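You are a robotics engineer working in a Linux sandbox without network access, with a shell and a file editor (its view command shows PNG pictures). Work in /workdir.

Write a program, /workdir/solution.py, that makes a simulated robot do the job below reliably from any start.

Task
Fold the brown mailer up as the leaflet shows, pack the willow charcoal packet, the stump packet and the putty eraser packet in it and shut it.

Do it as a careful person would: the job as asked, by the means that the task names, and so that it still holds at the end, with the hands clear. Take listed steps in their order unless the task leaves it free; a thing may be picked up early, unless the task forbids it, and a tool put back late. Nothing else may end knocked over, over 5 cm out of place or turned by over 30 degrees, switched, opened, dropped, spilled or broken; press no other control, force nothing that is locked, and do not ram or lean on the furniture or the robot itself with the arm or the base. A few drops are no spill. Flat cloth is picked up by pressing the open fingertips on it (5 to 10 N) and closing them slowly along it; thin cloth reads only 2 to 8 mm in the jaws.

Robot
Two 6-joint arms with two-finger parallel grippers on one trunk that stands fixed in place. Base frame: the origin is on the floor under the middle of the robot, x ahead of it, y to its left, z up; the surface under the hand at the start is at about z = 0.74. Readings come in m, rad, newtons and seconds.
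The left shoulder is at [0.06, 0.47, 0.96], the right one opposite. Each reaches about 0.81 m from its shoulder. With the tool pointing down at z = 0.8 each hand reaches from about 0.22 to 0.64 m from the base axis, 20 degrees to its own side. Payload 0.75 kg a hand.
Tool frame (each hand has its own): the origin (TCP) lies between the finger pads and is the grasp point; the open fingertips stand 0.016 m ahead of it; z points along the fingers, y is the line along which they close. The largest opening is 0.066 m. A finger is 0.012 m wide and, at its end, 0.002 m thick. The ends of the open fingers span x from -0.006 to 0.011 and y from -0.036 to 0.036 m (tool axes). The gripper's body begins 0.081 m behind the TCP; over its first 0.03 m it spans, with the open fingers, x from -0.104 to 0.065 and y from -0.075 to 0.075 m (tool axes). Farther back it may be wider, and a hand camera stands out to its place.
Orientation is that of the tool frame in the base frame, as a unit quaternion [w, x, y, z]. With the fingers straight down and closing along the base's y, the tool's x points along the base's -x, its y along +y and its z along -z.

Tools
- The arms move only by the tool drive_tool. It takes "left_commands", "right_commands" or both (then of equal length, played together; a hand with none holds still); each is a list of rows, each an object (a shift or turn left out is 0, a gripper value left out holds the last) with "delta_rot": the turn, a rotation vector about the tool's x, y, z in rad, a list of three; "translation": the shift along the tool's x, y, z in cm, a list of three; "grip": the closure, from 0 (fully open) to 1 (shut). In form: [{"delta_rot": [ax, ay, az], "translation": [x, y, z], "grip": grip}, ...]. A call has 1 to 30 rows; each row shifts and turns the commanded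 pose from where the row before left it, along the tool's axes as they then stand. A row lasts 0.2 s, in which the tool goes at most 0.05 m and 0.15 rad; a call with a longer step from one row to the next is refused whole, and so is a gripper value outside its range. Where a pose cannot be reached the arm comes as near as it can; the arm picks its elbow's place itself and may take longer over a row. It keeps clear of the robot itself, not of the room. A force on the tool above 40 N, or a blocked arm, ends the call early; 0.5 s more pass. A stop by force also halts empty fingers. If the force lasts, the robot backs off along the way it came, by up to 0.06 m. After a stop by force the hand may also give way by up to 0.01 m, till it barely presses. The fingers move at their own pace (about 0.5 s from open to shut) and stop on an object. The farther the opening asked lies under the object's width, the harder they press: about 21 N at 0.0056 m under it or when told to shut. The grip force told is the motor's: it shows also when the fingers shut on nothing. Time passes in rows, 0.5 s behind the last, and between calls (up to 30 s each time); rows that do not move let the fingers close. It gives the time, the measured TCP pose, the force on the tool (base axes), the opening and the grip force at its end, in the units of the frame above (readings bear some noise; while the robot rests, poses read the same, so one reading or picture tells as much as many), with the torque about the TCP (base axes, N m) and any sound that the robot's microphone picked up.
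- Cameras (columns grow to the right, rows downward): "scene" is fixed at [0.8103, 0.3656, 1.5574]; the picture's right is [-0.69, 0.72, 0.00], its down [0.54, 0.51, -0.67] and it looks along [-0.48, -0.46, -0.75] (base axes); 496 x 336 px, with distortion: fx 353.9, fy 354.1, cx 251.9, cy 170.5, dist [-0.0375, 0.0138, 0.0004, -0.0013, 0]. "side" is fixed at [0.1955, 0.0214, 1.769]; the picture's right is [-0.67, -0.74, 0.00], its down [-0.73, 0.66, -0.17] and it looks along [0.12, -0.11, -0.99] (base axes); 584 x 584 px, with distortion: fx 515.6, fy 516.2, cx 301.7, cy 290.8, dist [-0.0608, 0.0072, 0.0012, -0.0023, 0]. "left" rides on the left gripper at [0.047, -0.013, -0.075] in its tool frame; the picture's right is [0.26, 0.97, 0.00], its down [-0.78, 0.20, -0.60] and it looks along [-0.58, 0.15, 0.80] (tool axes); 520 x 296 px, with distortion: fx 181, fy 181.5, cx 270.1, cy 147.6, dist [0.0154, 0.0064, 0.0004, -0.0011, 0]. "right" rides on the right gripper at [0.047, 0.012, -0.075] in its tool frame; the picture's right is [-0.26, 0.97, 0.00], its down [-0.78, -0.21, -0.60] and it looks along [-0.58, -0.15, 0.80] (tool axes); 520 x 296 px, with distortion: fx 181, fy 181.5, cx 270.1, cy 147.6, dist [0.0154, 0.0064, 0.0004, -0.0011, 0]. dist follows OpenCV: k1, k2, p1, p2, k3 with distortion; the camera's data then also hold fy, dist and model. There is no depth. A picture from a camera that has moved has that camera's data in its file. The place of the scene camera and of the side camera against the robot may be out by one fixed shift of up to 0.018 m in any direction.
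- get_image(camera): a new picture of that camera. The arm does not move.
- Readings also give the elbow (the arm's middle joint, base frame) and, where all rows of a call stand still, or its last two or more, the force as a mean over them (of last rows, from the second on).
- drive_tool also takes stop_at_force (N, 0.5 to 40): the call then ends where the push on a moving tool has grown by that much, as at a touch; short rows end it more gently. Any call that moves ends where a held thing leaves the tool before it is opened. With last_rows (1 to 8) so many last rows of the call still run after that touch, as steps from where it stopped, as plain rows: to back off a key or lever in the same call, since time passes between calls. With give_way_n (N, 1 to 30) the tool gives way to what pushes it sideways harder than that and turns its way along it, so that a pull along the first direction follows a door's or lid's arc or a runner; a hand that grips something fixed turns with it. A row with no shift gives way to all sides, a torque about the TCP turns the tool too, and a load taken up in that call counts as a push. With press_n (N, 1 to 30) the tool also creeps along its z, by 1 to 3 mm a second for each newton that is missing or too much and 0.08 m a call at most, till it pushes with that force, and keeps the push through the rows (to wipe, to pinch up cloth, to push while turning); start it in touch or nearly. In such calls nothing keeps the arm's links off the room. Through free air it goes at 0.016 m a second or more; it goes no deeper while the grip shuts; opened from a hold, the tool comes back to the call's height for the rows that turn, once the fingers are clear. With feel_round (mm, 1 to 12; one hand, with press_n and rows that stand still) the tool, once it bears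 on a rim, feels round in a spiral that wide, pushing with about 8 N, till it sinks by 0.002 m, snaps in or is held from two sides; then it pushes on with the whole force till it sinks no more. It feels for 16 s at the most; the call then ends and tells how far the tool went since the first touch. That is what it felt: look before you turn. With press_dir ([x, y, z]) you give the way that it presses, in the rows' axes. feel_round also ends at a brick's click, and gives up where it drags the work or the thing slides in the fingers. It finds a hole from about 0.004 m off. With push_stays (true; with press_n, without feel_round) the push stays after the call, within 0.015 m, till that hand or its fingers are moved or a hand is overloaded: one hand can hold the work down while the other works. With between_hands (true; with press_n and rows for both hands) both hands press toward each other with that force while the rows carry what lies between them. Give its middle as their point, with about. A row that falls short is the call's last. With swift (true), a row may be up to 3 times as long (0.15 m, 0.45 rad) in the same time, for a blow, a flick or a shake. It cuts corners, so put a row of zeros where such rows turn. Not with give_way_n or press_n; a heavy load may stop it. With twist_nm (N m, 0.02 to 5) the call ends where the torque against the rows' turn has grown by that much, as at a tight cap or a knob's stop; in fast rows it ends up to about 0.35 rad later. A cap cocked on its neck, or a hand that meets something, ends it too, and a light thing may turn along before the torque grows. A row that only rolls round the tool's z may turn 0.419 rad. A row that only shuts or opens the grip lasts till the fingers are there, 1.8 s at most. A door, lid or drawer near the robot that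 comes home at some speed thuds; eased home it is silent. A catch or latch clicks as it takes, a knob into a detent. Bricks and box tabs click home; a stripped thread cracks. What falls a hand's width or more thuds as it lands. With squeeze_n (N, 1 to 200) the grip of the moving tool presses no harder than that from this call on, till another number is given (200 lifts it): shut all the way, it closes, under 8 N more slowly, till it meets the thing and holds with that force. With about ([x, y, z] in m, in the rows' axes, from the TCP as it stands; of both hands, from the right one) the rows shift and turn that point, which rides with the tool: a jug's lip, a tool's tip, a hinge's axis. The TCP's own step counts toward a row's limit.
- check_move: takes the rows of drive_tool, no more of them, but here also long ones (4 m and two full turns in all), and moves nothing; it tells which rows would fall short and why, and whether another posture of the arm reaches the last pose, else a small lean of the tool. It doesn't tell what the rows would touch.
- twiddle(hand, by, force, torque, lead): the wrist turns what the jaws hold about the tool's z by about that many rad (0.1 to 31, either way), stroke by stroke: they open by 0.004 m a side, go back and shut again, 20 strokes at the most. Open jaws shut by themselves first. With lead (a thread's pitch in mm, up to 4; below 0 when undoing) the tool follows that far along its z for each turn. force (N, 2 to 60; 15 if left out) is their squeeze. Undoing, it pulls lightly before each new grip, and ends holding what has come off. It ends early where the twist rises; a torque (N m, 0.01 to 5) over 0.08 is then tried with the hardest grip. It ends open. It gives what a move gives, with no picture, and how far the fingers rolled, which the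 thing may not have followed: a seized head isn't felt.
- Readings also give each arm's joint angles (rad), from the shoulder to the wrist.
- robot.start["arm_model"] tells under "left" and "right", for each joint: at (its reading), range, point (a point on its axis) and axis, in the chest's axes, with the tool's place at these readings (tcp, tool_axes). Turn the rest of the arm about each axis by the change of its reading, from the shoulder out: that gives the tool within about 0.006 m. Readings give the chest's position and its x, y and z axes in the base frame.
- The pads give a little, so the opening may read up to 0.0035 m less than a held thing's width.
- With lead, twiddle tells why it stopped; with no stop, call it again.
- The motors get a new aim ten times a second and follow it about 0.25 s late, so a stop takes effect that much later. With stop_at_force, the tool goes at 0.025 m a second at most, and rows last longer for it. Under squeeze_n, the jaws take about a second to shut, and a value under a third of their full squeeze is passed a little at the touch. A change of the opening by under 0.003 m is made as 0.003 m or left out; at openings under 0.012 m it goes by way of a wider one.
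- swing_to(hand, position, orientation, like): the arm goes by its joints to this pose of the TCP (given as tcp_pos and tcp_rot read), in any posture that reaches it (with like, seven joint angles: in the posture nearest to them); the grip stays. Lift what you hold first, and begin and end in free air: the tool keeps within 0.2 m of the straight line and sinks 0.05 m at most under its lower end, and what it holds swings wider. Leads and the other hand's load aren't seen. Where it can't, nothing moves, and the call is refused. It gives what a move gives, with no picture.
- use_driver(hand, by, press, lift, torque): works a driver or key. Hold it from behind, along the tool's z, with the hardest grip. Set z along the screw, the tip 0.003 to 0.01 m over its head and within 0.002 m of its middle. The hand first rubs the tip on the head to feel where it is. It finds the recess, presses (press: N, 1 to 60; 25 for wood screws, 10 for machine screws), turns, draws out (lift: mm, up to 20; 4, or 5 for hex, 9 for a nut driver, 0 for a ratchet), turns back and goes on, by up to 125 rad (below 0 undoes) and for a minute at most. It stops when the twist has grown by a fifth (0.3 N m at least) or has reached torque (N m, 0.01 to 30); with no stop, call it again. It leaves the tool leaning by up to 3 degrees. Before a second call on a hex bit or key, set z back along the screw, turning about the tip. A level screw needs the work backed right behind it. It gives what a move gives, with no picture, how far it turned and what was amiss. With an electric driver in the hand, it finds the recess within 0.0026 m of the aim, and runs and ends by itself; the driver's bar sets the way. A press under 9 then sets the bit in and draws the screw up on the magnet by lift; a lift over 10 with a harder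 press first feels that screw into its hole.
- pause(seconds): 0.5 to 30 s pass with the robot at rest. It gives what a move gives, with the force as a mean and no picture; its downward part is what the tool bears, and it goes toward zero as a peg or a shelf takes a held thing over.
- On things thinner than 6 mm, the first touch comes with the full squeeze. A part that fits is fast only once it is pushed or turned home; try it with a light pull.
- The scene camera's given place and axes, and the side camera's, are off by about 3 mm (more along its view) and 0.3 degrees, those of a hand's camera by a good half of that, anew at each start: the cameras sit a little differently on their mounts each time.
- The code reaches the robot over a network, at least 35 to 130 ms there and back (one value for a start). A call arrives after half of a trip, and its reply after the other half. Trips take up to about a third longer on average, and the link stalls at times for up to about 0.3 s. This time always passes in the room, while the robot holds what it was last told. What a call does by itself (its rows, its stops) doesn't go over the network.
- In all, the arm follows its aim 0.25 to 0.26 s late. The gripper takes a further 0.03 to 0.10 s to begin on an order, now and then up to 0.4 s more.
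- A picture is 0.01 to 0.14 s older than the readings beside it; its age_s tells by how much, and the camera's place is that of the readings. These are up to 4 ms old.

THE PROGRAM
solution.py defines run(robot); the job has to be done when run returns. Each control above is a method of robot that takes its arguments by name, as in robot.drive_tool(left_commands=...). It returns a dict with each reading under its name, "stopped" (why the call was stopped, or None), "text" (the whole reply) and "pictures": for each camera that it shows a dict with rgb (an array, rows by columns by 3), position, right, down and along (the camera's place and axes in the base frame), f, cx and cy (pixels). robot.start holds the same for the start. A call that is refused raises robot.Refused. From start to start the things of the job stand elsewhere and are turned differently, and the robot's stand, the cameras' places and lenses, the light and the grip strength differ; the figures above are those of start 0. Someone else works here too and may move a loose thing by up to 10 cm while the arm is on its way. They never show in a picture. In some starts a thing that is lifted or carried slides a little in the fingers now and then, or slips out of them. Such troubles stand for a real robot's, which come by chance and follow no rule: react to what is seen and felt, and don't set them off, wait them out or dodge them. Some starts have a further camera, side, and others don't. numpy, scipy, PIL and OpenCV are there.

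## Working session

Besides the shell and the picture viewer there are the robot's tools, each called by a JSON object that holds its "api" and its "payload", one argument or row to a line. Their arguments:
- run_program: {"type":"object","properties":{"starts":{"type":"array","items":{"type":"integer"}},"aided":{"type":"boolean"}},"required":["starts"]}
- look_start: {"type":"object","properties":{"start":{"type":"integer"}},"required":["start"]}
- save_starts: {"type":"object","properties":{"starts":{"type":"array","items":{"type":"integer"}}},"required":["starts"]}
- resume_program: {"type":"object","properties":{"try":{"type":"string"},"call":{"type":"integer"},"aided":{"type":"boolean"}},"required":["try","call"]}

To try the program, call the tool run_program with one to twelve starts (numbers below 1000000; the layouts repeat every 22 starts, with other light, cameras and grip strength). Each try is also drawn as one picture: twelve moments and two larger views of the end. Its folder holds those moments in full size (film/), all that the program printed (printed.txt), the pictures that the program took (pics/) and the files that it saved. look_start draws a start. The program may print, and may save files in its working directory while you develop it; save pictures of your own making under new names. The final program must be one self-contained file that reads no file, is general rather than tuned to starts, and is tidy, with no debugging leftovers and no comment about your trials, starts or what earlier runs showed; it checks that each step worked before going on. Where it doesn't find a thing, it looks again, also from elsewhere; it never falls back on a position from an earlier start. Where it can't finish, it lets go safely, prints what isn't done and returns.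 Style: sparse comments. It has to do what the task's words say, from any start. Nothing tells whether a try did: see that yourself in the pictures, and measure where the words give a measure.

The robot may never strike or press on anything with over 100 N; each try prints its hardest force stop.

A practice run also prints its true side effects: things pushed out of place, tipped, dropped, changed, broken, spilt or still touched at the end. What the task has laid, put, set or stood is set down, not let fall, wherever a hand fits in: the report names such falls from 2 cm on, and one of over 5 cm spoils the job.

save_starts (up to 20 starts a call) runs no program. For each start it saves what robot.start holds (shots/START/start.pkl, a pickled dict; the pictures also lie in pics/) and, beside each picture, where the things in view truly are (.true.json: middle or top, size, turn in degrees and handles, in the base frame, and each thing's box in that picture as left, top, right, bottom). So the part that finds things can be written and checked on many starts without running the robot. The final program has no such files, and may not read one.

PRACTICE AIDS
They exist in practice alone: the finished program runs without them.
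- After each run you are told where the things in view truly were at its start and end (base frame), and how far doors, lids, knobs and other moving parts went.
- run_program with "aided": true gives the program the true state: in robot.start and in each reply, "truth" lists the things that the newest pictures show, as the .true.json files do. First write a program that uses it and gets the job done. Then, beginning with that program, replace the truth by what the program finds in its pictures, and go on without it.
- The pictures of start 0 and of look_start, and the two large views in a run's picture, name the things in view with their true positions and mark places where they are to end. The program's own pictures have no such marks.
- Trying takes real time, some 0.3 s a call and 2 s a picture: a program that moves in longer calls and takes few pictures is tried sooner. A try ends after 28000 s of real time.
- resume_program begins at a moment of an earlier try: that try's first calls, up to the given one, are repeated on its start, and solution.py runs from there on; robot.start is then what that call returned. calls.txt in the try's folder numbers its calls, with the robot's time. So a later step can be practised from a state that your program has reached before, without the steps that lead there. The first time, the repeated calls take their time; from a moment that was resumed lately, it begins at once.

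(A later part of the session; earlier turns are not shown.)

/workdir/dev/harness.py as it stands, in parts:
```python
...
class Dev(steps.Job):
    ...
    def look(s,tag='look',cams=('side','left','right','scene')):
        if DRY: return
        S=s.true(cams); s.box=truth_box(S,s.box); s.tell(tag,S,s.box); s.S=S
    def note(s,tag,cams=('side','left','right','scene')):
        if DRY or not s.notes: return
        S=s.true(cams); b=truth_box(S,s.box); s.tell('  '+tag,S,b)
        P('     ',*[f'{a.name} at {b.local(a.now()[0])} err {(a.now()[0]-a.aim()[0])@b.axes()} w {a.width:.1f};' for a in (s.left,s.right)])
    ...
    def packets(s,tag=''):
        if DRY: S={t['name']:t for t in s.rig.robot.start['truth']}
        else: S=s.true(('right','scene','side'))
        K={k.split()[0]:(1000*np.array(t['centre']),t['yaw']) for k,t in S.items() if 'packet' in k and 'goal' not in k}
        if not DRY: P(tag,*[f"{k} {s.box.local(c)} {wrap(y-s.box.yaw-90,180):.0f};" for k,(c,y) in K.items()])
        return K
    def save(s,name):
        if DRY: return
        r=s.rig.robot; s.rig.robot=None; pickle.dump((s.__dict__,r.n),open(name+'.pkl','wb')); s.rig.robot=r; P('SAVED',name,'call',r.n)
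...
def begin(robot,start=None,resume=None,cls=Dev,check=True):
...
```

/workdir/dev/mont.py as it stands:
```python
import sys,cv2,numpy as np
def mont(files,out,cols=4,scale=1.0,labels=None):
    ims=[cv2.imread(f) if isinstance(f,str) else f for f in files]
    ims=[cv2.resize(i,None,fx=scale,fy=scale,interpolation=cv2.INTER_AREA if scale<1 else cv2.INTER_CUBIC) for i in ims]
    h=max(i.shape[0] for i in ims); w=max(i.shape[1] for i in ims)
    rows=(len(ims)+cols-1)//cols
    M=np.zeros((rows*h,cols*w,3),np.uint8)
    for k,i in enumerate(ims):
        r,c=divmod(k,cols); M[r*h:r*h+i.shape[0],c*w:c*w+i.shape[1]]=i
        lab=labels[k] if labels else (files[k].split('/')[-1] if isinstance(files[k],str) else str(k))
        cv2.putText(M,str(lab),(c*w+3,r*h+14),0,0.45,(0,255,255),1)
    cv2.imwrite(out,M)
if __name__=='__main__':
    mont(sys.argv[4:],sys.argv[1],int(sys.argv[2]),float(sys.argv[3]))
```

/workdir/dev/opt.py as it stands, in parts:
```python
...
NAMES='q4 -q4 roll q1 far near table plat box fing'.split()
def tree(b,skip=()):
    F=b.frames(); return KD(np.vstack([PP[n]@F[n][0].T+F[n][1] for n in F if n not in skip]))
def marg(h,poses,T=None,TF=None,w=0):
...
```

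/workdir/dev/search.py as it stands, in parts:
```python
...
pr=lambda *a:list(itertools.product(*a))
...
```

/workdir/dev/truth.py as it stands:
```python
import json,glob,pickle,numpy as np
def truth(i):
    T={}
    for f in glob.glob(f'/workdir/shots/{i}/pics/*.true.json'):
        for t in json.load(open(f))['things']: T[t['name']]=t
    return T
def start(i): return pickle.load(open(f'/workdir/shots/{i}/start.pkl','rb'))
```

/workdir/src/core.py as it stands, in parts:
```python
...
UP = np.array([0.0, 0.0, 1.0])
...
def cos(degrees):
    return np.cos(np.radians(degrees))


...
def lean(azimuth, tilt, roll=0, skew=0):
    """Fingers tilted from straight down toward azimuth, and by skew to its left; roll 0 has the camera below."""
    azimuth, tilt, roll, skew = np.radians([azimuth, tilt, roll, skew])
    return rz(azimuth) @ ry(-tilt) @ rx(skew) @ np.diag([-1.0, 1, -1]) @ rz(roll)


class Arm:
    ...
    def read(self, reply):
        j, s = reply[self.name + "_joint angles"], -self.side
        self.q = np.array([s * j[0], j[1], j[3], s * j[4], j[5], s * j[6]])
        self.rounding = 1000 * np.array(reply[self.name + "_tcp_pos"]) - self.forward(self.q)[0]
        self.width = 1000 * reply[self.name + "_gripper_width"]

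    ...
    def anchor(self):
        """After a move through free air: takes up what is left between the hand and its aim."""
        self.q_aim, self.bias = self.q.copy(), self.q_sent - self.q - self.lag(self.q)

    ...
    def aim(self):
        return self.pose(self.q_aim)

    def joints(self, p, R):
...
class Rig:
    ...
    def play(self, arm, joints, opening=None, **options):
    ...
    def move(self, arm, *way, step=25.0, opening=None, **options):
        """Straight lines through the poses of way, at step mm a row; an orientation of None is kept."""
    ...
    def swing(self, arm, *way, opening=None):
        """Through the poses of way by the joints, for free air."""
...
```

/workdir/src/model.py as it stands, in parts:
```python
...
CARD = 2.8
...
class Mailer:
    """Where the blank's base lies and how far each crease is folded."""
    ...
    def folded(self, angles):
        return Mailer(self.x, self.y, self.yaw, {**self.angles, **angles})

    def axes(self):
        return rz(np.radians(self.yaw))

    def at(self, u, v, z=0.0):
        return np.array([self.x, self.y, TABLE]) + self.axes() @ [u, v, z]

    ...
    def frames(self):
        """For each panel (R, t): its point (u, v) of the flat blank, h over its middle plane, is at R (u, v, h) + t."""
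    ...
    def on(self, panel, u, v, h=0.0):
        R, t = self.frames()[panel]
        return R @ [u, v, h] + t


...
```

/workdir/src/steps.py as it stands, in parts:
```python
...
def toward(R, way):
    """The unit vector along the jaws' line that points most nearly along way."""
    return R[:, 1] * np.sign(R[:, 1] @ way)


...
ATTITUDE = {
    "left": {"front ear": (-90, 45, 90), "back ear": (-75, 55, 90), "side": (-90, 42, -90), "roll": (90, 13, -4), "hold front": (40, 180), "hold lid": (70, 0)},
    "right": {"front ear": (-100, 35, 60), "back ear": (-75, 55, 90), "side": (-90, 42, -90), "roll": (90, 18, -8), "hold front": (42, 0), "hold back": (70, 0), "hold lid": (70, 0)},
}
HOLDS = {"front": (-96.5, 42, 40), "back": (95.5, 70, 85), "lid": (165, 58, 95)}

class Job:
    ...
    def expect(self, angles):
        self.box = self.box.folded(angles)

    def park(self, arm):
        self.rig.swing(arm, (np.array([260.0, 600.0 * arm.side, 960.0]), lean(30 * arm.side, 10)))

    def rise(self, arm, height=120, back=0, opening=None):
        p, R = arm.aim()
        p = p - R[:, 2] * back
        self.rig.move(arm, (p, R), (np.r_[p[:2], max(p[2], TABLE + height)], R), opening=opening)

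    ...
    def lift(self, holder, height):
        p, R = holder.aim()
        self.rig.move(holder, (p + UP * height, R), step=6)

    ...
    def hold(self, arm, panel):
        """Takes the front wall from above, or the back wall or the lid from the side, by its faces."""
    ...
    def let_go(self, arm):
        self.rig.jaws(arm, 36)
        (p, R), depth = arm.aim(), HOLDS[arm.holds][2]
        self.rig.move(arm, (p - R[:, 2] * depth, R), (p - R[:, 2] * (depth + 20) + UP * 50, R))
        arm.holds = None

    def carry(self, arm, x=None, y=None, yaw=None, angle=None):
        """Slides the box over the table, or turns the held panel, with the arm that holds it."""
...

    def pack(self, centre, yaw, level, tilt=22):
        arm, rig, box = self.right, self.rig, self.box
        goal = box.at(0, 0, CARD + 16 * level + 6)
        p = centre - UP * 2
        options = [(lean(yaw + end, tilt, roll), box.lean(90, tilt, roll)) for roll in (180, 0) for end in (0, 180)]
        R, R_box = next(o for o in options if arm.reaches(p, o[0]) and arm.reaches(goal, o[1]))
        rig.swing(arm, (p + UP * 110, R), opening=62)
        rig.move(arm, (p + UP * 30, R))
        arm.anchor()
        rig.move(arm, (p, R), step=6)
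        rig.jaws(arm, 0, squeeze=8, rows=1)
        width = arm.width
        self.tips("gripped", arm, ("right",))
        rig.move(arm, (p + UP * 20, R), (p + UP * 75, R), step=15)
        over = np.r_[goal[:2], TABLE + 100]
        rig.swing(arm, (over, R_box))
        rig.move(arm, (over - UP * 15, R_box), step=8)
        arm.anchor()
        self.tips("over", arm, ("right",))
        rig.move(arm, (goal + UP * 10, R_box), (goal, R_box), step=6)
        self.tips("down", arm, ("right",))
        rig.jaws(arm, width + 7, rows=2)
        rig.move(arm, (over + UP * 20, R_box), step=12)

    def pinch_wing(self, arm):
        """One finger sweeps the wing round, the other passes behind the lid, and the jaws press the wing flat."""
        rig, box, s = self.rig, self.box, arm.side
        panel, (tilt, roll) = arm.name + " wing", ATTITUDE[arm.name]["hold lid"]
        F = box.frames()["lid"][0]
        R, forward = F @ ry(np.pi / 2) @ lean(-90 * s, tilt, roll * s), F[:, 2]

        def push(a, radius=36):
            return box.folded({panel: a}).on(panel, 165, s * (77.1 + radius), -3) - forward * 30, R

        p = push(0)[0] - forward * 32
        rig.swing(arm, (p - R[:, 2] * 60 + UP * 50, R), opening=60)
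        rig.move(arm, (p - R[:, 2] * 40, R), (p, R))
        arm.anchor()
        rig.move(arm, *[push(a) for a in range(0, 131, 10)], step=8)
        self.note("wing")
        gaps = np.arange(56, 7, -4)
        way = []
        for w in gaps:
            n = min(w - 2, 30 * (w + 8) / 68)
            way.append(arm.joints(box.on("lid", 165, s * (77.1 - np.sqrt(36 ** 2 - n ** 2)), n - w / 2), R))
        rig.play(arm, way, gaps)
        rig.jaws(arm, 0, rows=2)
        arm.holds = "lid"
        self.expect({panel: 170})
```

View /workdir/v/a.png

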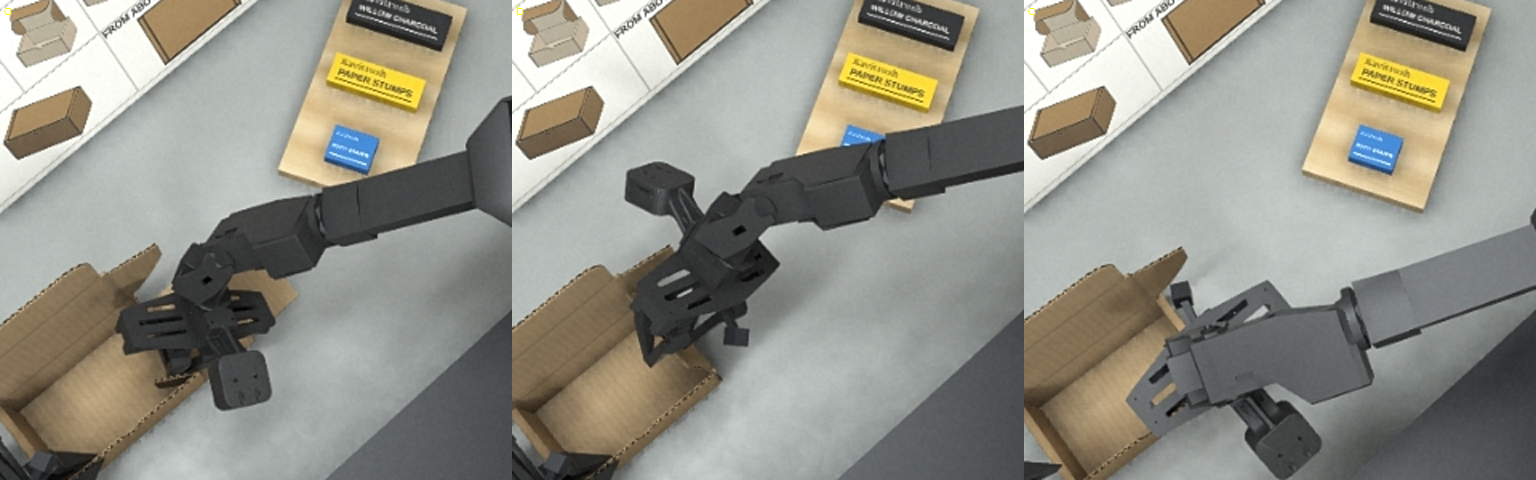

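```bash
cd /workdir; cat > /tmp/o1.py <<'E'
import sys; sys.path[:0]=['/workdir/src','/workdir/dev']
from opt import *
TRAY={'front':89,'back':90}
for n in('left','right'): TRAY.update({n+' outer':90,n+' top':90,n+' inner':90,n+' front ear':90,n+' back ear':90})
def m(c,st):
    az,t,r,v=c; b=Mailer(*st).folded(TRAY); R=b.lean(az,t,r); o=[]
    for a in (10,-20,-50,-85):
        bb=b.folded({'lid':a}); k=(st,a)
        if k not in TR: TR[k]=tree(bb)
        o.append(marg('right',[(bb.on('lid',190,v,3),R)],TR[k]))
    return np.min(o,0)
TR={}
res=[]
for c in pr((30,45,60,75),(30,40,50),(-90,-45,0,45,90),(-30,-50)):
    k=np.min([m(c,st) for st in ((360,100,-5),(385,115,0),(330,115,0))],0); res.append((k.min(),c,NAMES[k.argmin()]))
for r in sorted(res,reverse=True)[:8]: print(r)
E
python3 /tmp/o1.py
```

```text
(np.float64(25.94359207504303), (30, 40, 45, -50), 'q4')
(np.float64(25.45825051454574), (30, 40, -90, -50), 'far')
(np.float64(24.253320217764895), (30, 40, 0, -50), 'far')
(np.float64(23.92102534555329), (30, 40, -45, -50), 'far')
(np.float64(20.878371400882404), (30, 50, -45, -30), 'q4')
(np.float64(20.163939250374057), (30, 50, 45, -30), 'q4')
(np.float64(19.455496639094974), (30, 50, 0, -30), 'box')
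(np.float64(18.41982416741496), (75, 40, 0, -50), 'far')
```

```bash
cd /workdir; python3 - <<'E'
s=open('src/steps.py').read()
s=s.replace('''    def pack(self,''','''    def bend_lid(self):
        """Bends the lid back, to make room for the hand."""
        arm, rig, box = self.right, self.rig, self.box
        R = box.lean(30, 40)

        def push(a):
            return box.folded({"lid": a}).on("lid", 190, -48, 3), R

        p = push(20)[0]
        rig.swing(arm, (p - R[:, 2] * 70, R), opening=0)
        rig.move(arm, (p, R))
        arm.anchor()
        rig.move(arm, *[push(a) for a in range(10, -86, -5)], step=12)
        self.note("lid back")
        rig.move(arm, *[push(a) for a in range(-75, -14, 10)], (p - R[:, 2] * 70, R), step=15)
        self.expect({"lid": -40})

    def pack(self,''')
s=s.replace('''        rig.swing(arm, (over, R_box))
        rig.move(arm, (over - UP * 15, R_box), step=8)''','''        rig.swing(arm, (box.at(-15, -170, 115), R_box))
        rig.move(arm, (over, R_box), (over - UP * 15, R_box))''')
s=s.replace('goal = box.at(0, 0, CARD + 16 * level + 6)','goal = box.at(-3, 0, CARD + 16 * level + 7)').replace('p = centre - UP * 2','p = centre - UP')
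s=s.replace('"front": (-96.5, 42, 40)','"front": (-96.5, 50, 40)')
open('src/steps.py','w').write(s)
E
cat > solution.py <<'E'
import sys; sys.path.insert(0,'/workdir/dev')
from harness import *
def run(robot):
    J=begin(robot,resume='062_start6/m'); L,R=J.left,J.right; rig=J.rig
    J.hold(L,'front'); J.carry(L,360,100,-5); J.lift(L,-2); J.look()
    J.bend_lid(); J.look()
    K=J.packets()
    for i,k in enumerate(('willow','stump','putty')):
        J.pack(*K[k],i); J.look(); J.packets()
    J.let_go(L); J.park(L); J.look(); J.save('n')
E
python3 dev/dry.py 6
```

```text
5 hold  |  | touches left top,left inner,left outer,front
5 carry  | rail>left wing 15 [-28.  68.  46.] | touches left inner,left front ear,left outer,left top,front
5 lift  |  | touches front,left inner,left front ear,left top,left outer
6 bend_lid  | rail>tuck 1 [124. -48.  86.]; cam>right wing 1 [124. -48.  86.]; motor>tuck 2 [126. -48.  80.]; rail>lid 1 [124. -48.  86.]; rail>right wing 2 [127. -48.  73.]; cam>lid 2 [127. -48.  73.] | touches lid,tuck,right wing
9 pack  | board 0 [ 189. -482.   31.]; rail>lid 2 [-3. -0. 10.]; rail>right wing 13 [-3. -0. 10.] | touches right wing,lid
10 let_go  |  | touches left inner,left front ear,left top,left outer
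time 101
```

{"api": "resume_program", "payload": {
  "try": "062_start6",
  "call": 479,
  "aided": true
}}

```text
start 6: the program ran to its end; ended at 864 s after 135 calls; force stops 0; side effects: none; picture: runs/063_start6/film.png
truly, at the start (base frame, m): brown mailer middle [0.311, 0.045, 0.741], turned -90.0 degrees; willow charcoal packet middle [0.506, -0.397, 0.766], turned -151.0 degrees; brown mailer inside top [0.315, 0.045, 0.743], turned -90.0 degrees; stump packet middle [0.464, -0.323, 0.766], turned -151.0 degrees; putty eraser packet middle [0.422, -0.249, 0.766], turned -151.0 degrees; brown mailer front wall middle [0.229, 0.045, 0.741], turned to 0.0 degrees (shut 90.0, open 0.0); brown mailer right front ear middle [0.23, -0.063, 0.741], turned to -0.0 degrees (shut 90.0, open 0.0); brown mailer right outer wall middle [0.311, -0.075, 0.741], turned to -0.0 degrees (shut 90.0, open 0.0); brown mailer right wall top middle [0.311, -0.11, 0.741], turned to -0.0 degrees (shut 90.0, open 0.0); brown mailer back wall middle [0.395, 0.044, 0.741], turned to -0.0 degrees (shut 90.0, open 0.0); brown mailer right back ear middle [0.393, -0.063, 0.741], turned to 0.0 degrees (shut 90.0, open 0.0); brown mailer right inner wall middle [0.311, -0.144, 0.741], turned to -0.0 degrees (shut 90.0, open 0.0); brown mailer left front ear middle [0.23, 0.152, 0.741], turned to -0.0 degrees (shut 90.0, open 0.0); brown mailer left outer wall middle [0.311, 0.165, 0.741], turned to -0.0 degrees (shut 90.0, open 0.0); brown mailer left back ear middle [0.393, 0.152, 0.741], turned to 0.0 degrees (shut 90.0, open 0.0); brown mailer lid middle [0.476, 0.044, 0.741], turned to -0.0 degrees (shut 90.0, open 0.0)
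truly, at the end (base frame, m): brown mailer middle [0.369, 0.109, 0.742], turned -96.0 degrees; willow charcoal packet middle [0.366, 0.116, 0.751], turned 84.0 degrees; brown mailer inside top [0.373, 0.108, 0.743], turned -96.0 degrees; stump packet middle [0.369, 0.108, 0.767], turned 85.0 degrees; putty eraser packet middle [0.369, 0.107, 0.783], turned 85.0 degrees; brown mailer lid middle [0.454, 0.1, 0.843], turned to -39.6 degrees (shut 90.0, open 0.0); brown mailer right wall top middle [0.36, 0.024, 0.805], turned to 88.8 degrees (shut 90.0, open 0.0); brown mailer back wall middle [0.421, 0.103, 0.773], turned to 89.3 degrees (shut 90.0, open 0.0); brown mailer front wall middle [0.318, 0.115, 0.773], turned to 89.3 degrees (shut 90.0, open 0.0); brown mailer left wall top middle [0.379, 0.194, 0.804], turned to 94.9 degrees (shut 90.0, open 0.0); brown mailer right inner wall middle [0.361, 0.028, 0.774], turned to 90.5 degrees (shut 90.0, open 0.0); brown mailer right lid wing middle [0.443, 0.0, 0.842], turned to -1.4 degrees (shut 90.0, open 0.0); brown mailer right outer wall middle [0.36, 0.021, 0.773], turned to 89.6 degrees (shut 90.0, open 0.0); brown mailer right back ear middle [0.389, 0.021, 0.772], turned to 89.4 degrees (shut 90.0, open 0.0); brown mailer tuck flap middle [0.503, 0.094, 0.902], turned to -0.0 degrees (shut 90.0, open 0.0); brown mailer left inner wall middle [0.378, 0.19, 0.773], turned to 84.4 degrees (shut 90.0, open 0.0)
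truly, parts that move: brown mailer front wall turns from 90 (shut) to 0 (open) degrees: 0 at the start, 0 to 91.2 on the way, 89.3 at the end; brown mailer right front ear turns from 90 (shut) to 0 (open) degrees: -0 at the start, -9.9 to 147 on the way, 89.4 at the end; brown mailer right outer wall turns from 90 (shut) to 0 (open) degrees: -0 at the start, -0 to 90.4 on the way, 89.6 at the end; brown mailer right wall top turns from 90 (shut) to 0 (open) degrees: -0 at the start, -0.1 to 98.8 on the way, 88.8 at the end; brown mailer back wall turns from 90 (shut) to 0 (open) degrees: -0 at the start, -0 to 89.7 on the way, 89.3 at the end; brown mailer right back ear turns from 90 (shut) to 0 (open) degrees: 0 at the start, -4 to 148.2 on the way, 89.4 at the end; brown mailer right inner wall turns from 90 (shut) to 0 (open) degrees: -0 at the start, -0.3 to 108.9 on the way, 90.5 at the end; brown mailer left front ear turns from 90 (shut) to 0 (open) degrees: -0 at the start, -0 to 89.4 on the way, 89.4 at the end
```

```bash
cd /workdir; d=$(ls -d runs/*_start* | tail -1); echo $d; cat $d/log.txt | sed -E 's/ (Lfe|Lbe|Rfe|Rbe|Louter|Router|Ltop|Rtop|Linner|Rinner)=[0-9]+\??//g'
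```

```text
runs/063_start6
look #495 t762 (367 109 -2.1) front=91 back=90 z 0.747 tilt 4
  lid back #505 t773 (370 109 -1.1) front=89 back=85 lid=-78 z 0.743 tilt 1
      left at [-53.1  45.6  49.3] err [6.2 0.8 5. ] w 2.7; right at [114.1 -39.7  79.9] err [-9.   9.6  6.3] w 0.0;
look #511 t777 (369 108 -1.9) front=89 back=88 lid=-41 z 0.743 tilt 1
 willow [ 153.9 -499.9   26. ] -59; stump [ 109.5 -427.3   26. ] -59; putty [  65.1 -354.7   26. ] -59;
    gripped #523 (368 107 -2.2) front=89 back=89 lid=-41 tips [ 149.5 -481.2   24.1] [ 169.7 -515.    24.2] w 39.4 err [ 2.4  0.1 -0.9] F [-4.1, -1.9, 3.0] 9.4
    over #530 (367 106 -2.6) front=89 back=89 lid=-41 tips [16.3  0.7 81.2] [-22.7   0.2  81.3] w 39.0 err [-0.7 -0.  -0.9] F [-6.6, -11.2, 2.9] 8.1
    down #533 (367 107 -2.4) front=89 back=89 lid=-46 tips [16.   5.5 15.7] [-23.    5.1  15.7] w 39.0 err [-1.6  4.1  5.9] F [1.6, 3.2, 4.6] 8.5
look #541 t805 (367 106 -2.7) front=89 back=89 lid=-40 z 0.743 tilt 1
 willow [-2.   6.7 13. ] 1; stump [ 117.2 -424.3   26. ] -58; putty [  71.8 -352.3   26. ] -58;
    gripped #553 (366 106 -2.6) front=89 back=89 lid=-40 tips [ 105.2 -407.7   23.1] [ 123.5 -437.7   22.9] w 35.1 err [-3.1  1.2 -2. ] F [-5.2, -2.1, 3.5] 7.8
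    over #560 (366 106 -2.8) front=89 back=89 lid=-40 tips [ 9.4  0.1 84.1] [-25.7   0.1  84.3] w 35.1 err [-0.  -0.2  0.1] F [-1.2, -2.6, 3.3] 8.6
    down #563 (366 106 -2.8) front=89 back=89 lid=-40 tips [18.5  3.4 27.9] [-16.6   3.3  27.9] w 35.1 err [2.9 2.7 2.1] F [-3.6, -4.8, 5.7] 8.1
look #571 t831 (366 106 -2.8) front=89 back=89 lid=-40 z 0.743 tilt 1
 willow [-1.9  6.3 12. ] 1; stump [ 1.4 -0.5 29. ] 1; putty [  73.8 -351.4   26. ] -58;
    gripped #583 (365 105 -2.9) front=89 back=89 lid=-40 tips [  61.8 -333.5   22.4] [  82.5 -367.    22.1] w 39.4 err [-2.1  0.9 -2.7] F [6.1, 2.0, 3.3] 8.1
    over #590 (365 105 -3.0) front=89 back=89 lid=-40 tips [12.6 -0.6 77.7] [-26.8  -0.8  78.2] w 39.4 err [ 0.8 -0.5 -0.2] F [-11.4, -19.3, 0.3] 8.8
    down #593 (365 105 -2.9) front=89 back=89 lid=-40 tips [20.8  2.2 46.9] [-18.6   2.3  46.6] w 39.4 err [3.6 1.9 5. ] F [1.4, 2.4, 4.6] 9.3
look #601 t857 (365 105 -2.9) front=89 back=89 lid=-40 z 0.743 tilt 1
 willow [-2.4  6.7 12. ] -0; stump [ 0.9 -0.2 28. ] -0; putty [ 1.  -1.2 45. ] -0;
look #614 t864 (369 109 -6.1) front=89 back=89 lid=-40 z 0.742 tilt 0
SAVED n call 614
```

```bash
cd /workdir
cat >> src/steps.py <<'E'

    def fold_tuck(self):
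        """One finger sweeps the tuck over and down, the other comes down behind the lid."""
        arm, rig, box = self.left, self.rig, self.box
        R, back = box.lean(0, 0), box.axes()[:, 0]

        def push(a):
            return box.folded({"tuck": a}).on("tuck", 214.3 + 36, 15, -2) + back * 30, R

        p = push(0)[0] + back * 20
        rig.swing(arm, (p + UP * 70, R), opening=60)
        rig.move(arm, (p + UP * 15, R))
        arm.anchor()
        rig.move(arm, *[push(a) for a in range(-10, 121, 10)], step=8)
        self.expect({"tuck": 120})
        self.note("tuck")
        gaps = [56, 52, 48, 44, 40]
        p = arm.aim()[0]
        rig.play(arm, [arm.joints(p - back * (60 - w) / 2, R) for w in gaps], gaps)

    def shut_lid(self):
        """Lowers the lid between the jaws till the tuck is inside the front wall, then presses it home."""
        arm, rig = self.left, self.rig
        arm.holds = "lid"
        self.carry(arm, angle=64)
        self.note("tuck in")
        box, back = self.box, self.box.axes()[:, 0]

        def press(a, w):
            R = box.lean(0, np.interp(a, [64, 85], [29, 0]))
            return box.folded({"lid": a}).on("lid", 180, 15, -1.4) - toward(R, back) * w / 2, R

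        steps = [(64, 48), (65, 56), (67, 66)] + [(a, 66) for a in range(70, 97, 3)]
        arm.pressing = True
        rig.play(arm, [arm.joints(*press(a, w)) for a, w in steps], [w for _, w in steps])
        self.note("pressed")
        arm.pressing, arm.holds = False, None
        self.rise(arm, 170)
        self.expect({"lid": 90, "tuck": 90})
E
cat > solution.py <<'E'
import sys; sys.path.insert(0,'/workdir/dev')
from harness import *
def run(robot):
    J=begin(robot,resume='063_start6/n'); L,R=J.left,J.right; rig=J.rig
    J.hold(R,'lid'); J.carry(R,angle=0); J.look()
    J.pinch_wing(L); J.look(); J.let_go(R); J.look()
    J.pinch_wing(R); J.look(); J.let_go(L); J.expect({'left wing':90}); J.look(); J.save('o')
    J.carry(R,angle=35); J.look()
    J.fold_tuck(); J.look(); J.let_go(R); J.expect({'right wing':90}); J.look(); J.save('p')
    J.shut_lid(); J.look()
E
python3 dev/dry.py 6
```

```text
5 hold  |  | touches lid,right wing
5 carry  |  | touches right wing,lid
6 pinch_wing  | cam>left wing 6 [ 50.  42. 115.]; rail>left wing 10 [ 51.  42. 115.] | touches left wing,lid
7 pinch_wing  | cam>right wing 4 [ 51. -42. 115.]; rail>right wing 9 [ 51. -42. 115.] | touches right wing,lid
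time 46Traceback (most recent call last):
  File "/workdir/dev/dry.py", line 89, in <module>
    try: runpy.run_path(a[0] if a else '/workdir/solution.py')['run'](F)
         ~~~~~~~~~~~~~~~~~~~~~~~~~~~~~~~~~~~~~~~~~~~~~~~~~~~~~~~~~~~~^^^
  File "/workdir/solution.py", line 8, in run
    J.carry(R,angle=35); J.look()
    ~~~~~~~^^^^^^^^^^^^
  File "/workdir/src/steps.py", line 266, in carry
    self.rig.move(arm, *way, step=10)
    ~~~~~~~~~~~~~^^^^^^^^^^^^^^^^^^^^
  File "/workdir/src/core.py", line 177, in move
    joints += [arm.joints(p0 + (p - p0) * k / n, R0 @ turn(spin * k / n)) for k in range(1, n + 1)]
               ~~~~~~~~~~^^^^^^^^^^^^^^^^^^^^^^^^^^^^^^^^^^^^^^^^^^^^^^^^
  File "/workdir/src/core.py", line 123, in joints
    raise Trouble(f"the {self.name} arm cannot reach {np.round(p)} with its joints at {np.round(q, 2)}")
core.Trouble: the right arm cannot reach [393.  64. 849.] with its joints at [0.8 0.7 1.7 2.5 0.6 3.1]
```

```bash
cd /workdir; cat > /tmp/o1.py <<'E'
import sys; sys.path[:0]=['/workdir/src','/workdir/dev']
from opt import *
TRAY={'front':89,'back':90}
for n in('left','right'): TRAY.update({n+' outer':90,n+' top':90,n+' inner':90,n+' front ear':90,n+' back ear':90})
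def m(h,c,st,angs):
    t,r=c; s=1 if h=='left' else -1; b=Mailer(*st).folded(TRAY); P=[]
    for a in angs:
        F,o=b.folded({'lid':a}).frames()['lid']; R=F@ry(np.pi/2)@lean(-90*s,t,r*s)
        P.append((F@[165,s*45,0]+o,R))
        if a==0: P.append((F@[165,s*113,-60]+o-R[:,2]*40,R))
    return marg(h,P)
for h,angs in (('right',(-45,-20,0)),('right',(0,15,35)),('left',(-45,-20,0)),('left',(0,15,35))):
  for st in ((360,100,-5),(385,115,0),(340,60,0),(380,100,-20),(380,100,15)):
    res=[]
    for c in pr((50,60,70,80,90),(0,180)):
        k=m(h,c,st,angs); res.append((k.min(),c,NAMES[k.argmin()]))
    print(h,angs,st,'; '.join('%.0f %s %s'%r for r in sorted(res,reverse=True)[:4]))
E
python3 /tmp/o1.py
```

```text
right (-45, -20, 0) (360, 100, -5) 34 (70, 0) q4; 31 (70, 180) table; 27 (80, 0) roll; 26 (60, 180) q4
right (-45, -20, 0) (385, 115, 0) 14 (90, 0) q1; 13 (80, 180) q1; 12 (80, 0) q1; 5 (70, 180) q1
right (-45, -20, 0) (340, 60, 0) 37 (70, 0) roll; 32 (60, 180) q4; 32 (60, 0) q4; 31 (70, 180) table
right (-45, -20, 0) (380, 100, -20) 27 (70, 180) q4; 20 (70, 0) roll; 14 (80, 180) table; 14 (60, 180) q4
right (-45, -20, 0) (380, 100, 15) -28 (90, 180) q1; -32 (90, 0) q1; -99 (80, 180) q4; -99 (80, 0) q4
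right (0, 15, 35) (360, 100, -5) 27 (70, 180) roll; 18 (60, 180) roll; 14 (80, 180) table; -2 (50, 180) roll
right (0, 15, 35) (385, 115, 0) 32 (70, 180) table; 19 (60, 180) q4; 14 (80, 180) table; 5 (50, 180) q4
right (0, 15, 35) (340, 60, 0) 32 (70, 180) table; 26 (60, 180) q4; 14 (80, 180) table; 13 (50, 180) q4
right (0, 15, 35) (380, 100, -20) 6 (80, 180) roll; -3 (90, 180) table; -5 (70, 180) roll; -50 (90, 0) roll
right (0, 15, 35) (380, 100, 15) 16 (60, 180) far; 15 (70, 180) q1; 9 (60, 0) roll; 7 (50, 180) far
left (-45, -20, 0) (360, 100, -5) 40 (60, 180) -q4; 39 (60, 0) -q4; 35 (50, 180) -q4; 35 (50, 0) -q4
left (-45, -20, 0) (385, 115, 0) 40 (60, 180) box; 40 (60, 0) box; 37 (50, 180) -q4; 36 (50, 0) -q4
left (-45, -20, 0) (340, 60, 0) 40 (60, 180) box; 40 (60, 0) box; 35 (50, 180) q4; 34 (50, 0) q4
left (-45, -20, 0) (380, 100, -20) 16 (80, 0) q1; 14 (80, 180) table; 10 (70, 180) q1; 8 (70, 0) q1
left (-45, -20, 0) (380, 100, 15) 37 (60, 180) q4; 33 (60, 0) roll; 31 (70, 180) table; 28 (50, 180) q4
left (0, 15, 35) (360, 100, -5) 40 (60, 180) box; 32 (70, 180) table; 31 (50, 180) q4; 14 (80, 180) table
left (0, 15, 35) (385, 115, 0) 40 (60, 180) box; 32 (70, 180) table; 30 (50, 180) q4; 14 (80, 180) table
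left (0, 15, 35) (340, 60, 0) 37 (60, 180) q4; 32 (70, 180) table; 25 (50, 180) q4; 14 (80, 180) table
left (0, 15, 35) (380, 100, -20) 40 (50, 180) q4; 37 (60, 180) -q4; 32 (70, 180) table; 14 (80, 180) table
left (0, 15, 35) (380, 100, 15) 31 (70, 180) roll; 22 (60, 180) roll; 14 (80, 180) table; 8 (50, 180) roll
```

```bash
cd /workdir; python3 - <<'E'
s=open('src/steps.py').read()
s=s.replace('(40, 180), "hold lid": (70, 0)}','(40, 180), "hold lid": (65, 180)}').replace('(70, 0), "hold lid": (70, 0)}','(70, 0), "hold lid": (70, 180)}')
open('src/steps.py','w').write(s)
E
python3 dev/dry.py 6
```

```text
5 hold  |  | touches lid,right wing
5 carry  |  | touches right wing,lid
6 pinch_wing  | rail>left wing 10 [ 51.  42. 115.] | touches left wing,lid
7 pinch_wing  | board 16 [ 118. -113.  114.]; rail>right wing 7 [ 51. -42. 115.] | touches right wing,lid
8 carry  |  | touches lid,right wing
9 fold_tuck  | cam>tuck 14 [  9.  15. 115.] | touches tuck,lid
9 let_go  |  | touches tuck
10 shut_lid/carry  |  | touches lid,tuck
10 shut_lid  |  | touches lid
10 shut_lid/rise  |  | touches lid
time 66
```

{"api": "resume_program", "payload": {
  "try": "063_start6",
  "call": 614,
  "aided": true
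}}

```text
start 6: the program crashed; ended at 885 s after 20 calls; force stops 0; side effects: mailer lid is still touched; mailer right dust is still touched; mailer left dust is still touched; picture: runs/064_start6/film.png
truly, at the start (base frame, m): brown mailer middle [0.311, 0.045, 0.741], turned -90.0 degrees; willow charcoal packet middle [0.506, -0.397, 0.766], turned -151.0 degrees; brown mailer inside top [0.315, 0.045, 0.743], turned -90.0 degrees; stump packet middle [0.464, -0.323, 0.766], turned -151.0 degrees; putty eraser packet middle [0.422, -0.249, 0.766], turned -151.0 degrees; brown mailer front wall middle [0.229, 0.045, 0.741], turned to 0.0 degrees (shut 90.0, open 0.0); brown mailer right front ear middle [0.23, -0.063, 0.741], turned to -0.0 degrees (shut 90.0, open 0.0); brown mailer right outer wall middle [0.311, -0.075, 0.741], turned to -0.0 degrees (shut 90.0, open 0.0); brown mailer right wall top middle [0.311, -0.11, 0.741], turned to -0.0 degrees (shut 90.0, open 0.0); brown mailer back wall middle [0.395, 0.044, 0.741], turned to -0.0 degrees (shut 90.0, open 0.0); brown mailer right back ear middle [0.393, -0.063, 0.741], turned to 0.0 degrees (shut 90.0, open 0.0); brown mailer right inner wall middle [0.311, -0.144, 0.741], turned to -0.0 degrees (shut 90.0, open 0.0); brown mailer left front ear middle [0.23, 0.152, 0.741], turned to -0.0 degrees (shut 90.0, open 0.0); brown mailer left outer wall middle [0.311, 0.165, 0.741], turned to -0.0 degrees (shut 90.0, open 0.0); brown mailer left back ear middle [0.393, 0.152, 0.741], turned to 0.0 degrees (shut 90.0, open 0.0); brown mailer lid middle [0.476, 0.044, 0.741], turned to -0.0 degrees (shut 90.0, open 0.0)
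truly, at the end (base frame, m): brown mailer middle [0.364, 0.1, 0.742], turned -90.0 degrees; willow charcoal packet middle [0.358, 0.107, 0.751], turned 91.0 degrees; brown mailer inside top [0.368, 0.1, 0.743], turned -90.0 degrees; stump packet middle [0.362, 0.1, 0.767], turned 91.0 degrees; putty eraser packet middle [0.362, 0.098, 0.783], turned 91.0 degrees; brown mailer right lid wing middle [0.416, 0.0, 0.854], turned to 1.1 degrees (shut 90.0, open 0.0); brown mailer left lid wing middle [0.405, 0.198, 0.855], turned to 25.3 degrees (shut 90.0, open 0.0); brown mailer right wall top middle [0.364, 0.014, 0.805], turned to 88.8 degrees (shut 90.0, open 0.0); brown mailer lid middle [0.416, 0.1, 0.854], turned to -2.6 degrees (shut 90.0, open 0.0); brown mailer right inner wall middle [0.364, 0.018, 0.774], turned to 90.5 degrees (shut 90.0, open 0.0); brown mailer right outer wall middle [0.364, 0.011, 0.773], turned to 89.6 degrees (shut 90.0, open 0.0); brown mailer left wall top middle [0.363, 0.185, 0.804], turned to 94.8 degrees (shut 90.0, open 0.0); brown mailer tuck flap middle [0.418, 0.1, 0.932], turned to -0.0 degrees (shut 90.0, open 0.0); brown mailer back wall middle [0.415, 0.1, 0.773], turned to 90.9 degrees (shut 90.0, open 0.0); brown mailer left outer wall middle [0.363, 0.188, 0.773], turned to 89.6 degrees (shut 90.0, open 0.0); brown mailer left inner wall middle [0.363, 0.181, 0.773], turned to 84.5 degrees (shut 90.0, open 0.0)
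truly, parts that move: brown mailer front wall turns from 90 (shut) to 0 (open) degrees: 0 at the start, 0 to 91.2 on the way, 89.4 at the end; brown mailer right front ear turns from 90 (shut) to 0 (open) degrees: -0 at the start, -0 to 89.5 on the way, 89.4 at the end; brown mailer right outer wall turns from 90 (shut) to 0 (open) degrees: -0 at the start, -0 to 89.6 on the way, 89.6 at the end; brown mailer right wall top turns from 90 (shut) to 0 (open) degrees: -0 at the start, -0 to 88.9 on the way, 88.8 at the end; brown mailer back wall turns from 90 (shut) to 0 (open) degrees: -0 at the start, -0 to 90.9 on the way, 90.9 at the end; brown mailer right back ear turns from 90 (shut) to 0 (open) degrees: 0 at the start, 0 to 0 on the way, 0 at the end; brown mailer right inner wall turns from 90 (shut) to 0 (open) degrees: -0 at the start, -0 to 90.5 on the way, 90.5 at the end; brown mailer left front ear turns from 90 (shut) to 0 (open) degrees: -0 at the start, -0 to 89.4 on the way, 89.4 at the end
Traceback (most recent call last):
  File "solution.py", line 6, in run
    J.pinch_wing(L); J.look(); J.let_go(R); J.look()
    ~~~~~~~~~~~~^^^
  File "/workdir/src/steps.py", line 323, in pinch_wing
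    rig.move(arm, *[push(a) for a in range(0, 131, 10)], step=8)
    ~~~~~~~~^^^^^^^^^^^^^^^^^^^^^^^^^^^^^^^^^^^^^^^^^^^^^^^^^^^^
  File "/workdir/src/core.py", line 181, in move
    self.play(arm, joints, opening, **options)
    ~~~~~~~~~^^^^^^^^^^^^^^^^^^^^^^^^^^^^^^^^^
  File "/workdir/src/core.py", line 168, in play
    raise Trouble(f"the {arm.name} arm was held up: {reply['stopped']}")
core.Trouble: the left arm was held up: None
```

```bash
cd /workdir; cat > dev/log.sh <<'E'
cd /workdir; d=$(ls -d runs/*_start* | tail -1); echo $d; cat $d/log.txt | sed -E 's/ (Lfe|Lbe|Rfe|Rbe|Louter|Router|Ltop|Rtop|Linner|Rinner)=[0-9]+\??//g'
E
sh dev/log.sh
```

```text
runs/064_start6
look #628 t875 (371 108 -6.3) front=89 back=90 lid=-2 z 0.742 tilt 0
```

```bash
cd /workdir; tail -8 runs/064_start6/calls.txt; ls runs/064_start6/film; python3 dev/mont.py v/a.png 3 1.0 runs/064_start6/film/11_*.png runs/064_start6/film/*_left.png runs/064_start6/film/*_right.png 2>&1 | tail -1
```

```text
627 875.3 s get_image
628 875.4 s get_image
629 875.5 s check_move
630 878.9 s drive_tool
631 879.0 s check_move
632 880.6 s drive_tool
633 880.7 s check_move
634 884.9 s drive_tool
00_752s.png
01_752s.png
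02_795s.png
03_795s.png
04_836s.png
05_836s.png
06_864s.png
07_864s.png
08_875s.png
09_875s.png
10_885s.png
11_885s.png
```

View /workdir/v/a.png

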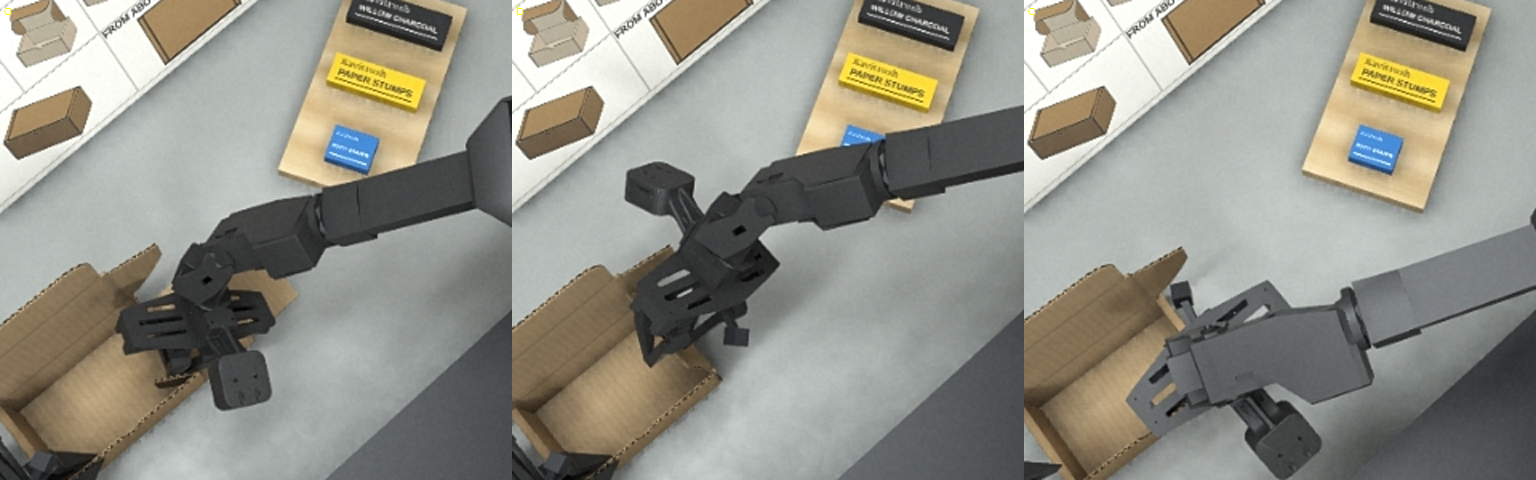

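View /workdir/runs/064_start6/film.png

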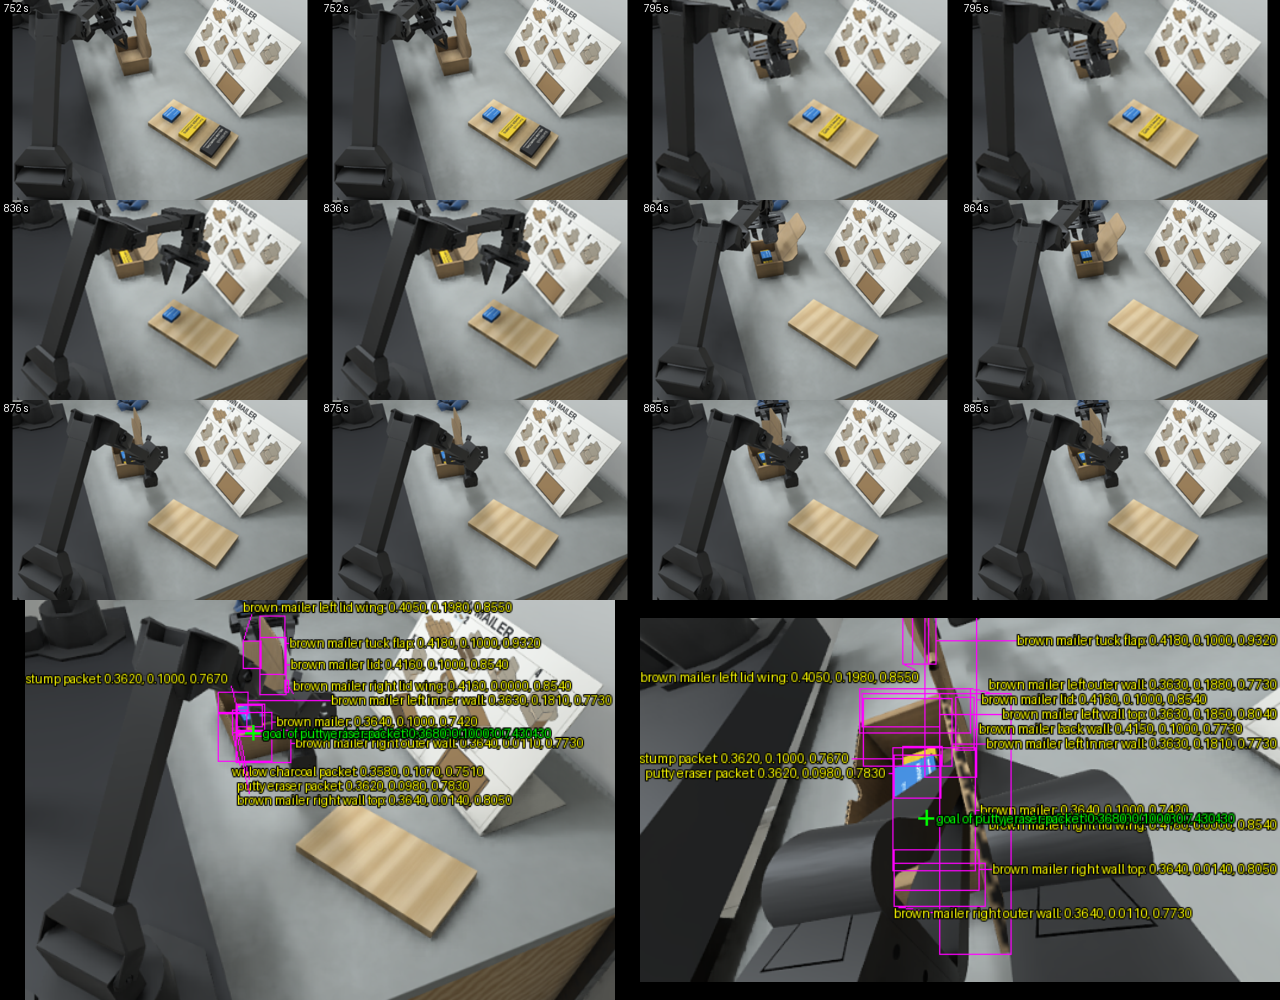

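```bash
cd /workdir
python3 - <<'E'
s=open('src/steps.py').read()
s=s.replace('''            return box.folded({panel: a}).on(panel, 165, s * (77.1 + radius), -3) - forward * 30, R

        p = push(0)[0] - forward * 32''','''            give = 22 * cos(min(a, 100))
            return box.folded({panel: a}).on(panel, 172, s * (77.1 + radius), -3) + forward * (give - 30), R

        p = push(0)[0] - forward * 54''')
s=s.replace('''        rig.move(arm, *[push(a) for a in range(0, 131, 10)], step=8)
        self.note("wing")
''','''        for part in (range(0, 31, 10), range(40, 61, 10), range(70, 91, 10), range(100, 131, 10)):
            rig.move(arm, *[push(a) for a in part], step=8)
            self.note("wing", cams=("left", "right"))
''')
s=s.replace('box.on("lid", 165, s * (77.1 - np','box.on("lid", 172, s * (77.1 - np').replace('"lid": (165, 58, 95)','"lid": (172, 50, 100)')
open('src/steps.py','w').write(s)
E
python3 dev/dry.py 6
```

```text
5 hold  |  | touches lid,right wing
5 carry  |  | touches right wing,lid
6 pinch_wing  | rail>left wing 14 [ 51.  42. 122.] | touches left wing,lid
7 pinch_wing  | rail>right wing 11 [ 51. -42. 122.] | touches right wing,lid
8 carry  |  | touches lid,right wing
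9 fold_tuck  | cam>tuck 14 [  9.  15. 115.] | touches tuck,lid
9 let_go  |  | touches tuck
10 shut_lid/carry  |  | touches lid,tuck
10 shut_lid  |  | touches lid
10 shut_lid/rise  |  | touches lid
time 72
```

{"api": "resume_program", "payload": {
  "try": "063_start6",
  "call": 614,
  "aided": true
}}

```text
start 6: the program crashed; ended at 889 s after 32 calls; force stops 0; side effects: mailer lid is still touched; mailer left dust is still touched; picture: runs/065_start6/film.png
truly, at the start (base frame, m): brown mailer middle [0.311, 0.045, 0.741], turned -90.0 degrees; willow charcoal packet middle [0.506, -0.397, 0.766], turned -151.0 degrees; brown mailer inside top [0.315, 0.045, 0.743], turned -90.0 degrees; stump packet middle [0.464, -0.323, 0.766], turned -151.0 degrees; putty eraser packet middle [0.422, -0.249, 0.766], turned -151.0 degrees; brown mailer front wall middle [0.229, 0.045, 0.741], turned to 0.0 degrees (shut 90.0, open 0.0); brown mailer right front ear middle [0.23, -0.063, 0.741], turned to -0.0 degrees (shut 90.0, open 0.0); brown mailer right outer wall middle [0.311, -0.075, 0.741], turned to -0.0 degrees (shut 90.0, open 0.0); brown mailer right wall top middle [0.311, -0.11, 0.741], turned to -0.0 degrees (shut 90.0, open 0.0); brown mailer back wall middle [0.395, 0.044, 0.741], turned to -0.0 degrees (shut 90.0, open 0.0); brown mailer right back ear middle [0.393, -0.063, 0.741], turned to 0.0 degrees (shut 90.0, open 0.0); brown mailer right inner wall middle [0.311, -0.144, 0.741], turned to -0.0 degrees (shut 90.0, open 0.0); brown mailer left front ear middle [0.23, 0.152, 0.741], turned to -0.0 degrees (shut 90.0, open 0.0); brown mailer left outer wall middle [0.311, 0.165, 0.741], turned to -0.0 degrees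 (shut 90.0, open 0.0); brown mailer left back ear middle [0.393, 0.152, 0.741], turned to 0.0 degrees (shut 90.0, open 0.0); brown mailer lid middle [0.476, 0.044, 0.741], turned to -0.0 degrees (shut 90.0, open 0.0)
truly, at the end (base frame, m): brown mailer middle [0.366, 0.102, 0.742], turned -92.0 degrees; willow charcoal packet middle [0.362, 0.11, 0.751], turned 89.0 degrees; brown mailer inside top [0.37, 0.102, 0.743], turned -92.0 degrees; stump packet middle [0.365, 0.102, 0.767], turned 89.0 degrees; putty eraser packet middle [0.365, 0.101, 0.783], turned 89.0 degrees; brown mailer right lid wing middle [0.414, 0.0, 0.855], turned to -1.4 degrees (shut 90.0, open 0.0); brown mailer left lid wing middle [0.41, 0.198, 0.855], turned to 27.7 degrees (shut 90.0, open 0.0); brown mailer lid middle [0.417, 0.1, 0.855], turned to -2.6 degrees (shut 90.0, open 0.0); brown mailer right wall top middle [0.363, 0.017, 0.805], turned to 88.8 degrees (shut 90.0, open 0.0); brown mailer tuck flap middle [0.419, 0.1, 0.933], turned to -0.0 degrees (shut 90.0, open 0.0); brown mailer right inner wall middle [0.363, 0.021, 0.774], turned to 90.5 degrees (shut 90.0, open 0.0); brown mailer left wall top middle [0.369, 0.187, 0.805], turned to 94.9 degrees (shut 90.0, open 0.0); brown mailer right outer wall middle [0.363, 0.014, 0.774], turned to 89.6 degrees (shut 90.0, open 0.0); brown mailer back wall middle [0.417, 0.1, 0.774], turned to 90.9 degrees (shut 90.0, open 0.0); brown mailer left outer wall middle [0.369, 0.191, 0.774], turned to 89.6 degrees (shut 90.0, open 0.0); brown mailer left inner wall middle [0.369, 0.184, 0.774], turned to 84.4 degrees (shut 90.0, open 0.0)
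truly, parts that move: brown mailer front wall turns from 90 (shut) to 0 (open) degrees: 0 at the start, 0 to 89.4 on the way, 89.4 at the end; brown mailer right front ear turns from 90 (shut) to 0 (open) degrees: -0 at the start, -0 to -0 on the way, -0 at the end; brown mailer right outer wall turns from 90 (shut) to 0 (open) degrees: -0 at the start, -0 to 89.6 on the way, 89.6 at the end; brown mailer right wall top turns from 90 (shut) to 0 (open) degrees: -0 at the start, -0 to 88.8 on the way, 88.8 at the end; brown mailer back wall turns from 90 (shut) to 0 (open) degrees: -0 at the start, -0 to 90.9 on the way, 90.9 at the end; brown mailer right back ear turns from 90 (shut) to 0 (open) degrees: 0 at the start, 0 to 89.4 on the way, 89.4 at the end; brown mailer right inner wall turns from 90 (shut) to 0 (open) degrees: -0 at the start, -0 to 90.5 on the way, 90.5 at the end; brown mailer left front ear turns from 90 (shut) to 0 (open) degrees: -0 at the start, -0 to -0 on the way, -0 at the end
Traceback (most recent call last):
  File "solution.py", line 6, in run
    J.pinch_wing(L); J.look(); J.let_go(R); J.look()
    ~~~~~~~~~~~~^^^
  File "/workdir/src/steps.py", line 325, in pinch_wing
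    rig.move(arm, *[push(a) for a in part], step=8)
    ~~~~~~~~^^^^^^^^^^^^^^^^^^^^^^^^^^^^^^^^^^^^^^^
  File "/workdir/src/core.py", line 181, in move
    self.play(arm, joints, opening, **options)
    ~~~~~~~~~^^^^^^^^^^^^^^^^^^^^^^^^^^^^^^^^^
  File "/workdir/src/core.py", line 168, in play
    raise Trouble(f"the {arm.name} arm was held up: {reply['stopped']}")
core.Trouble: the left arm was held up: None
```

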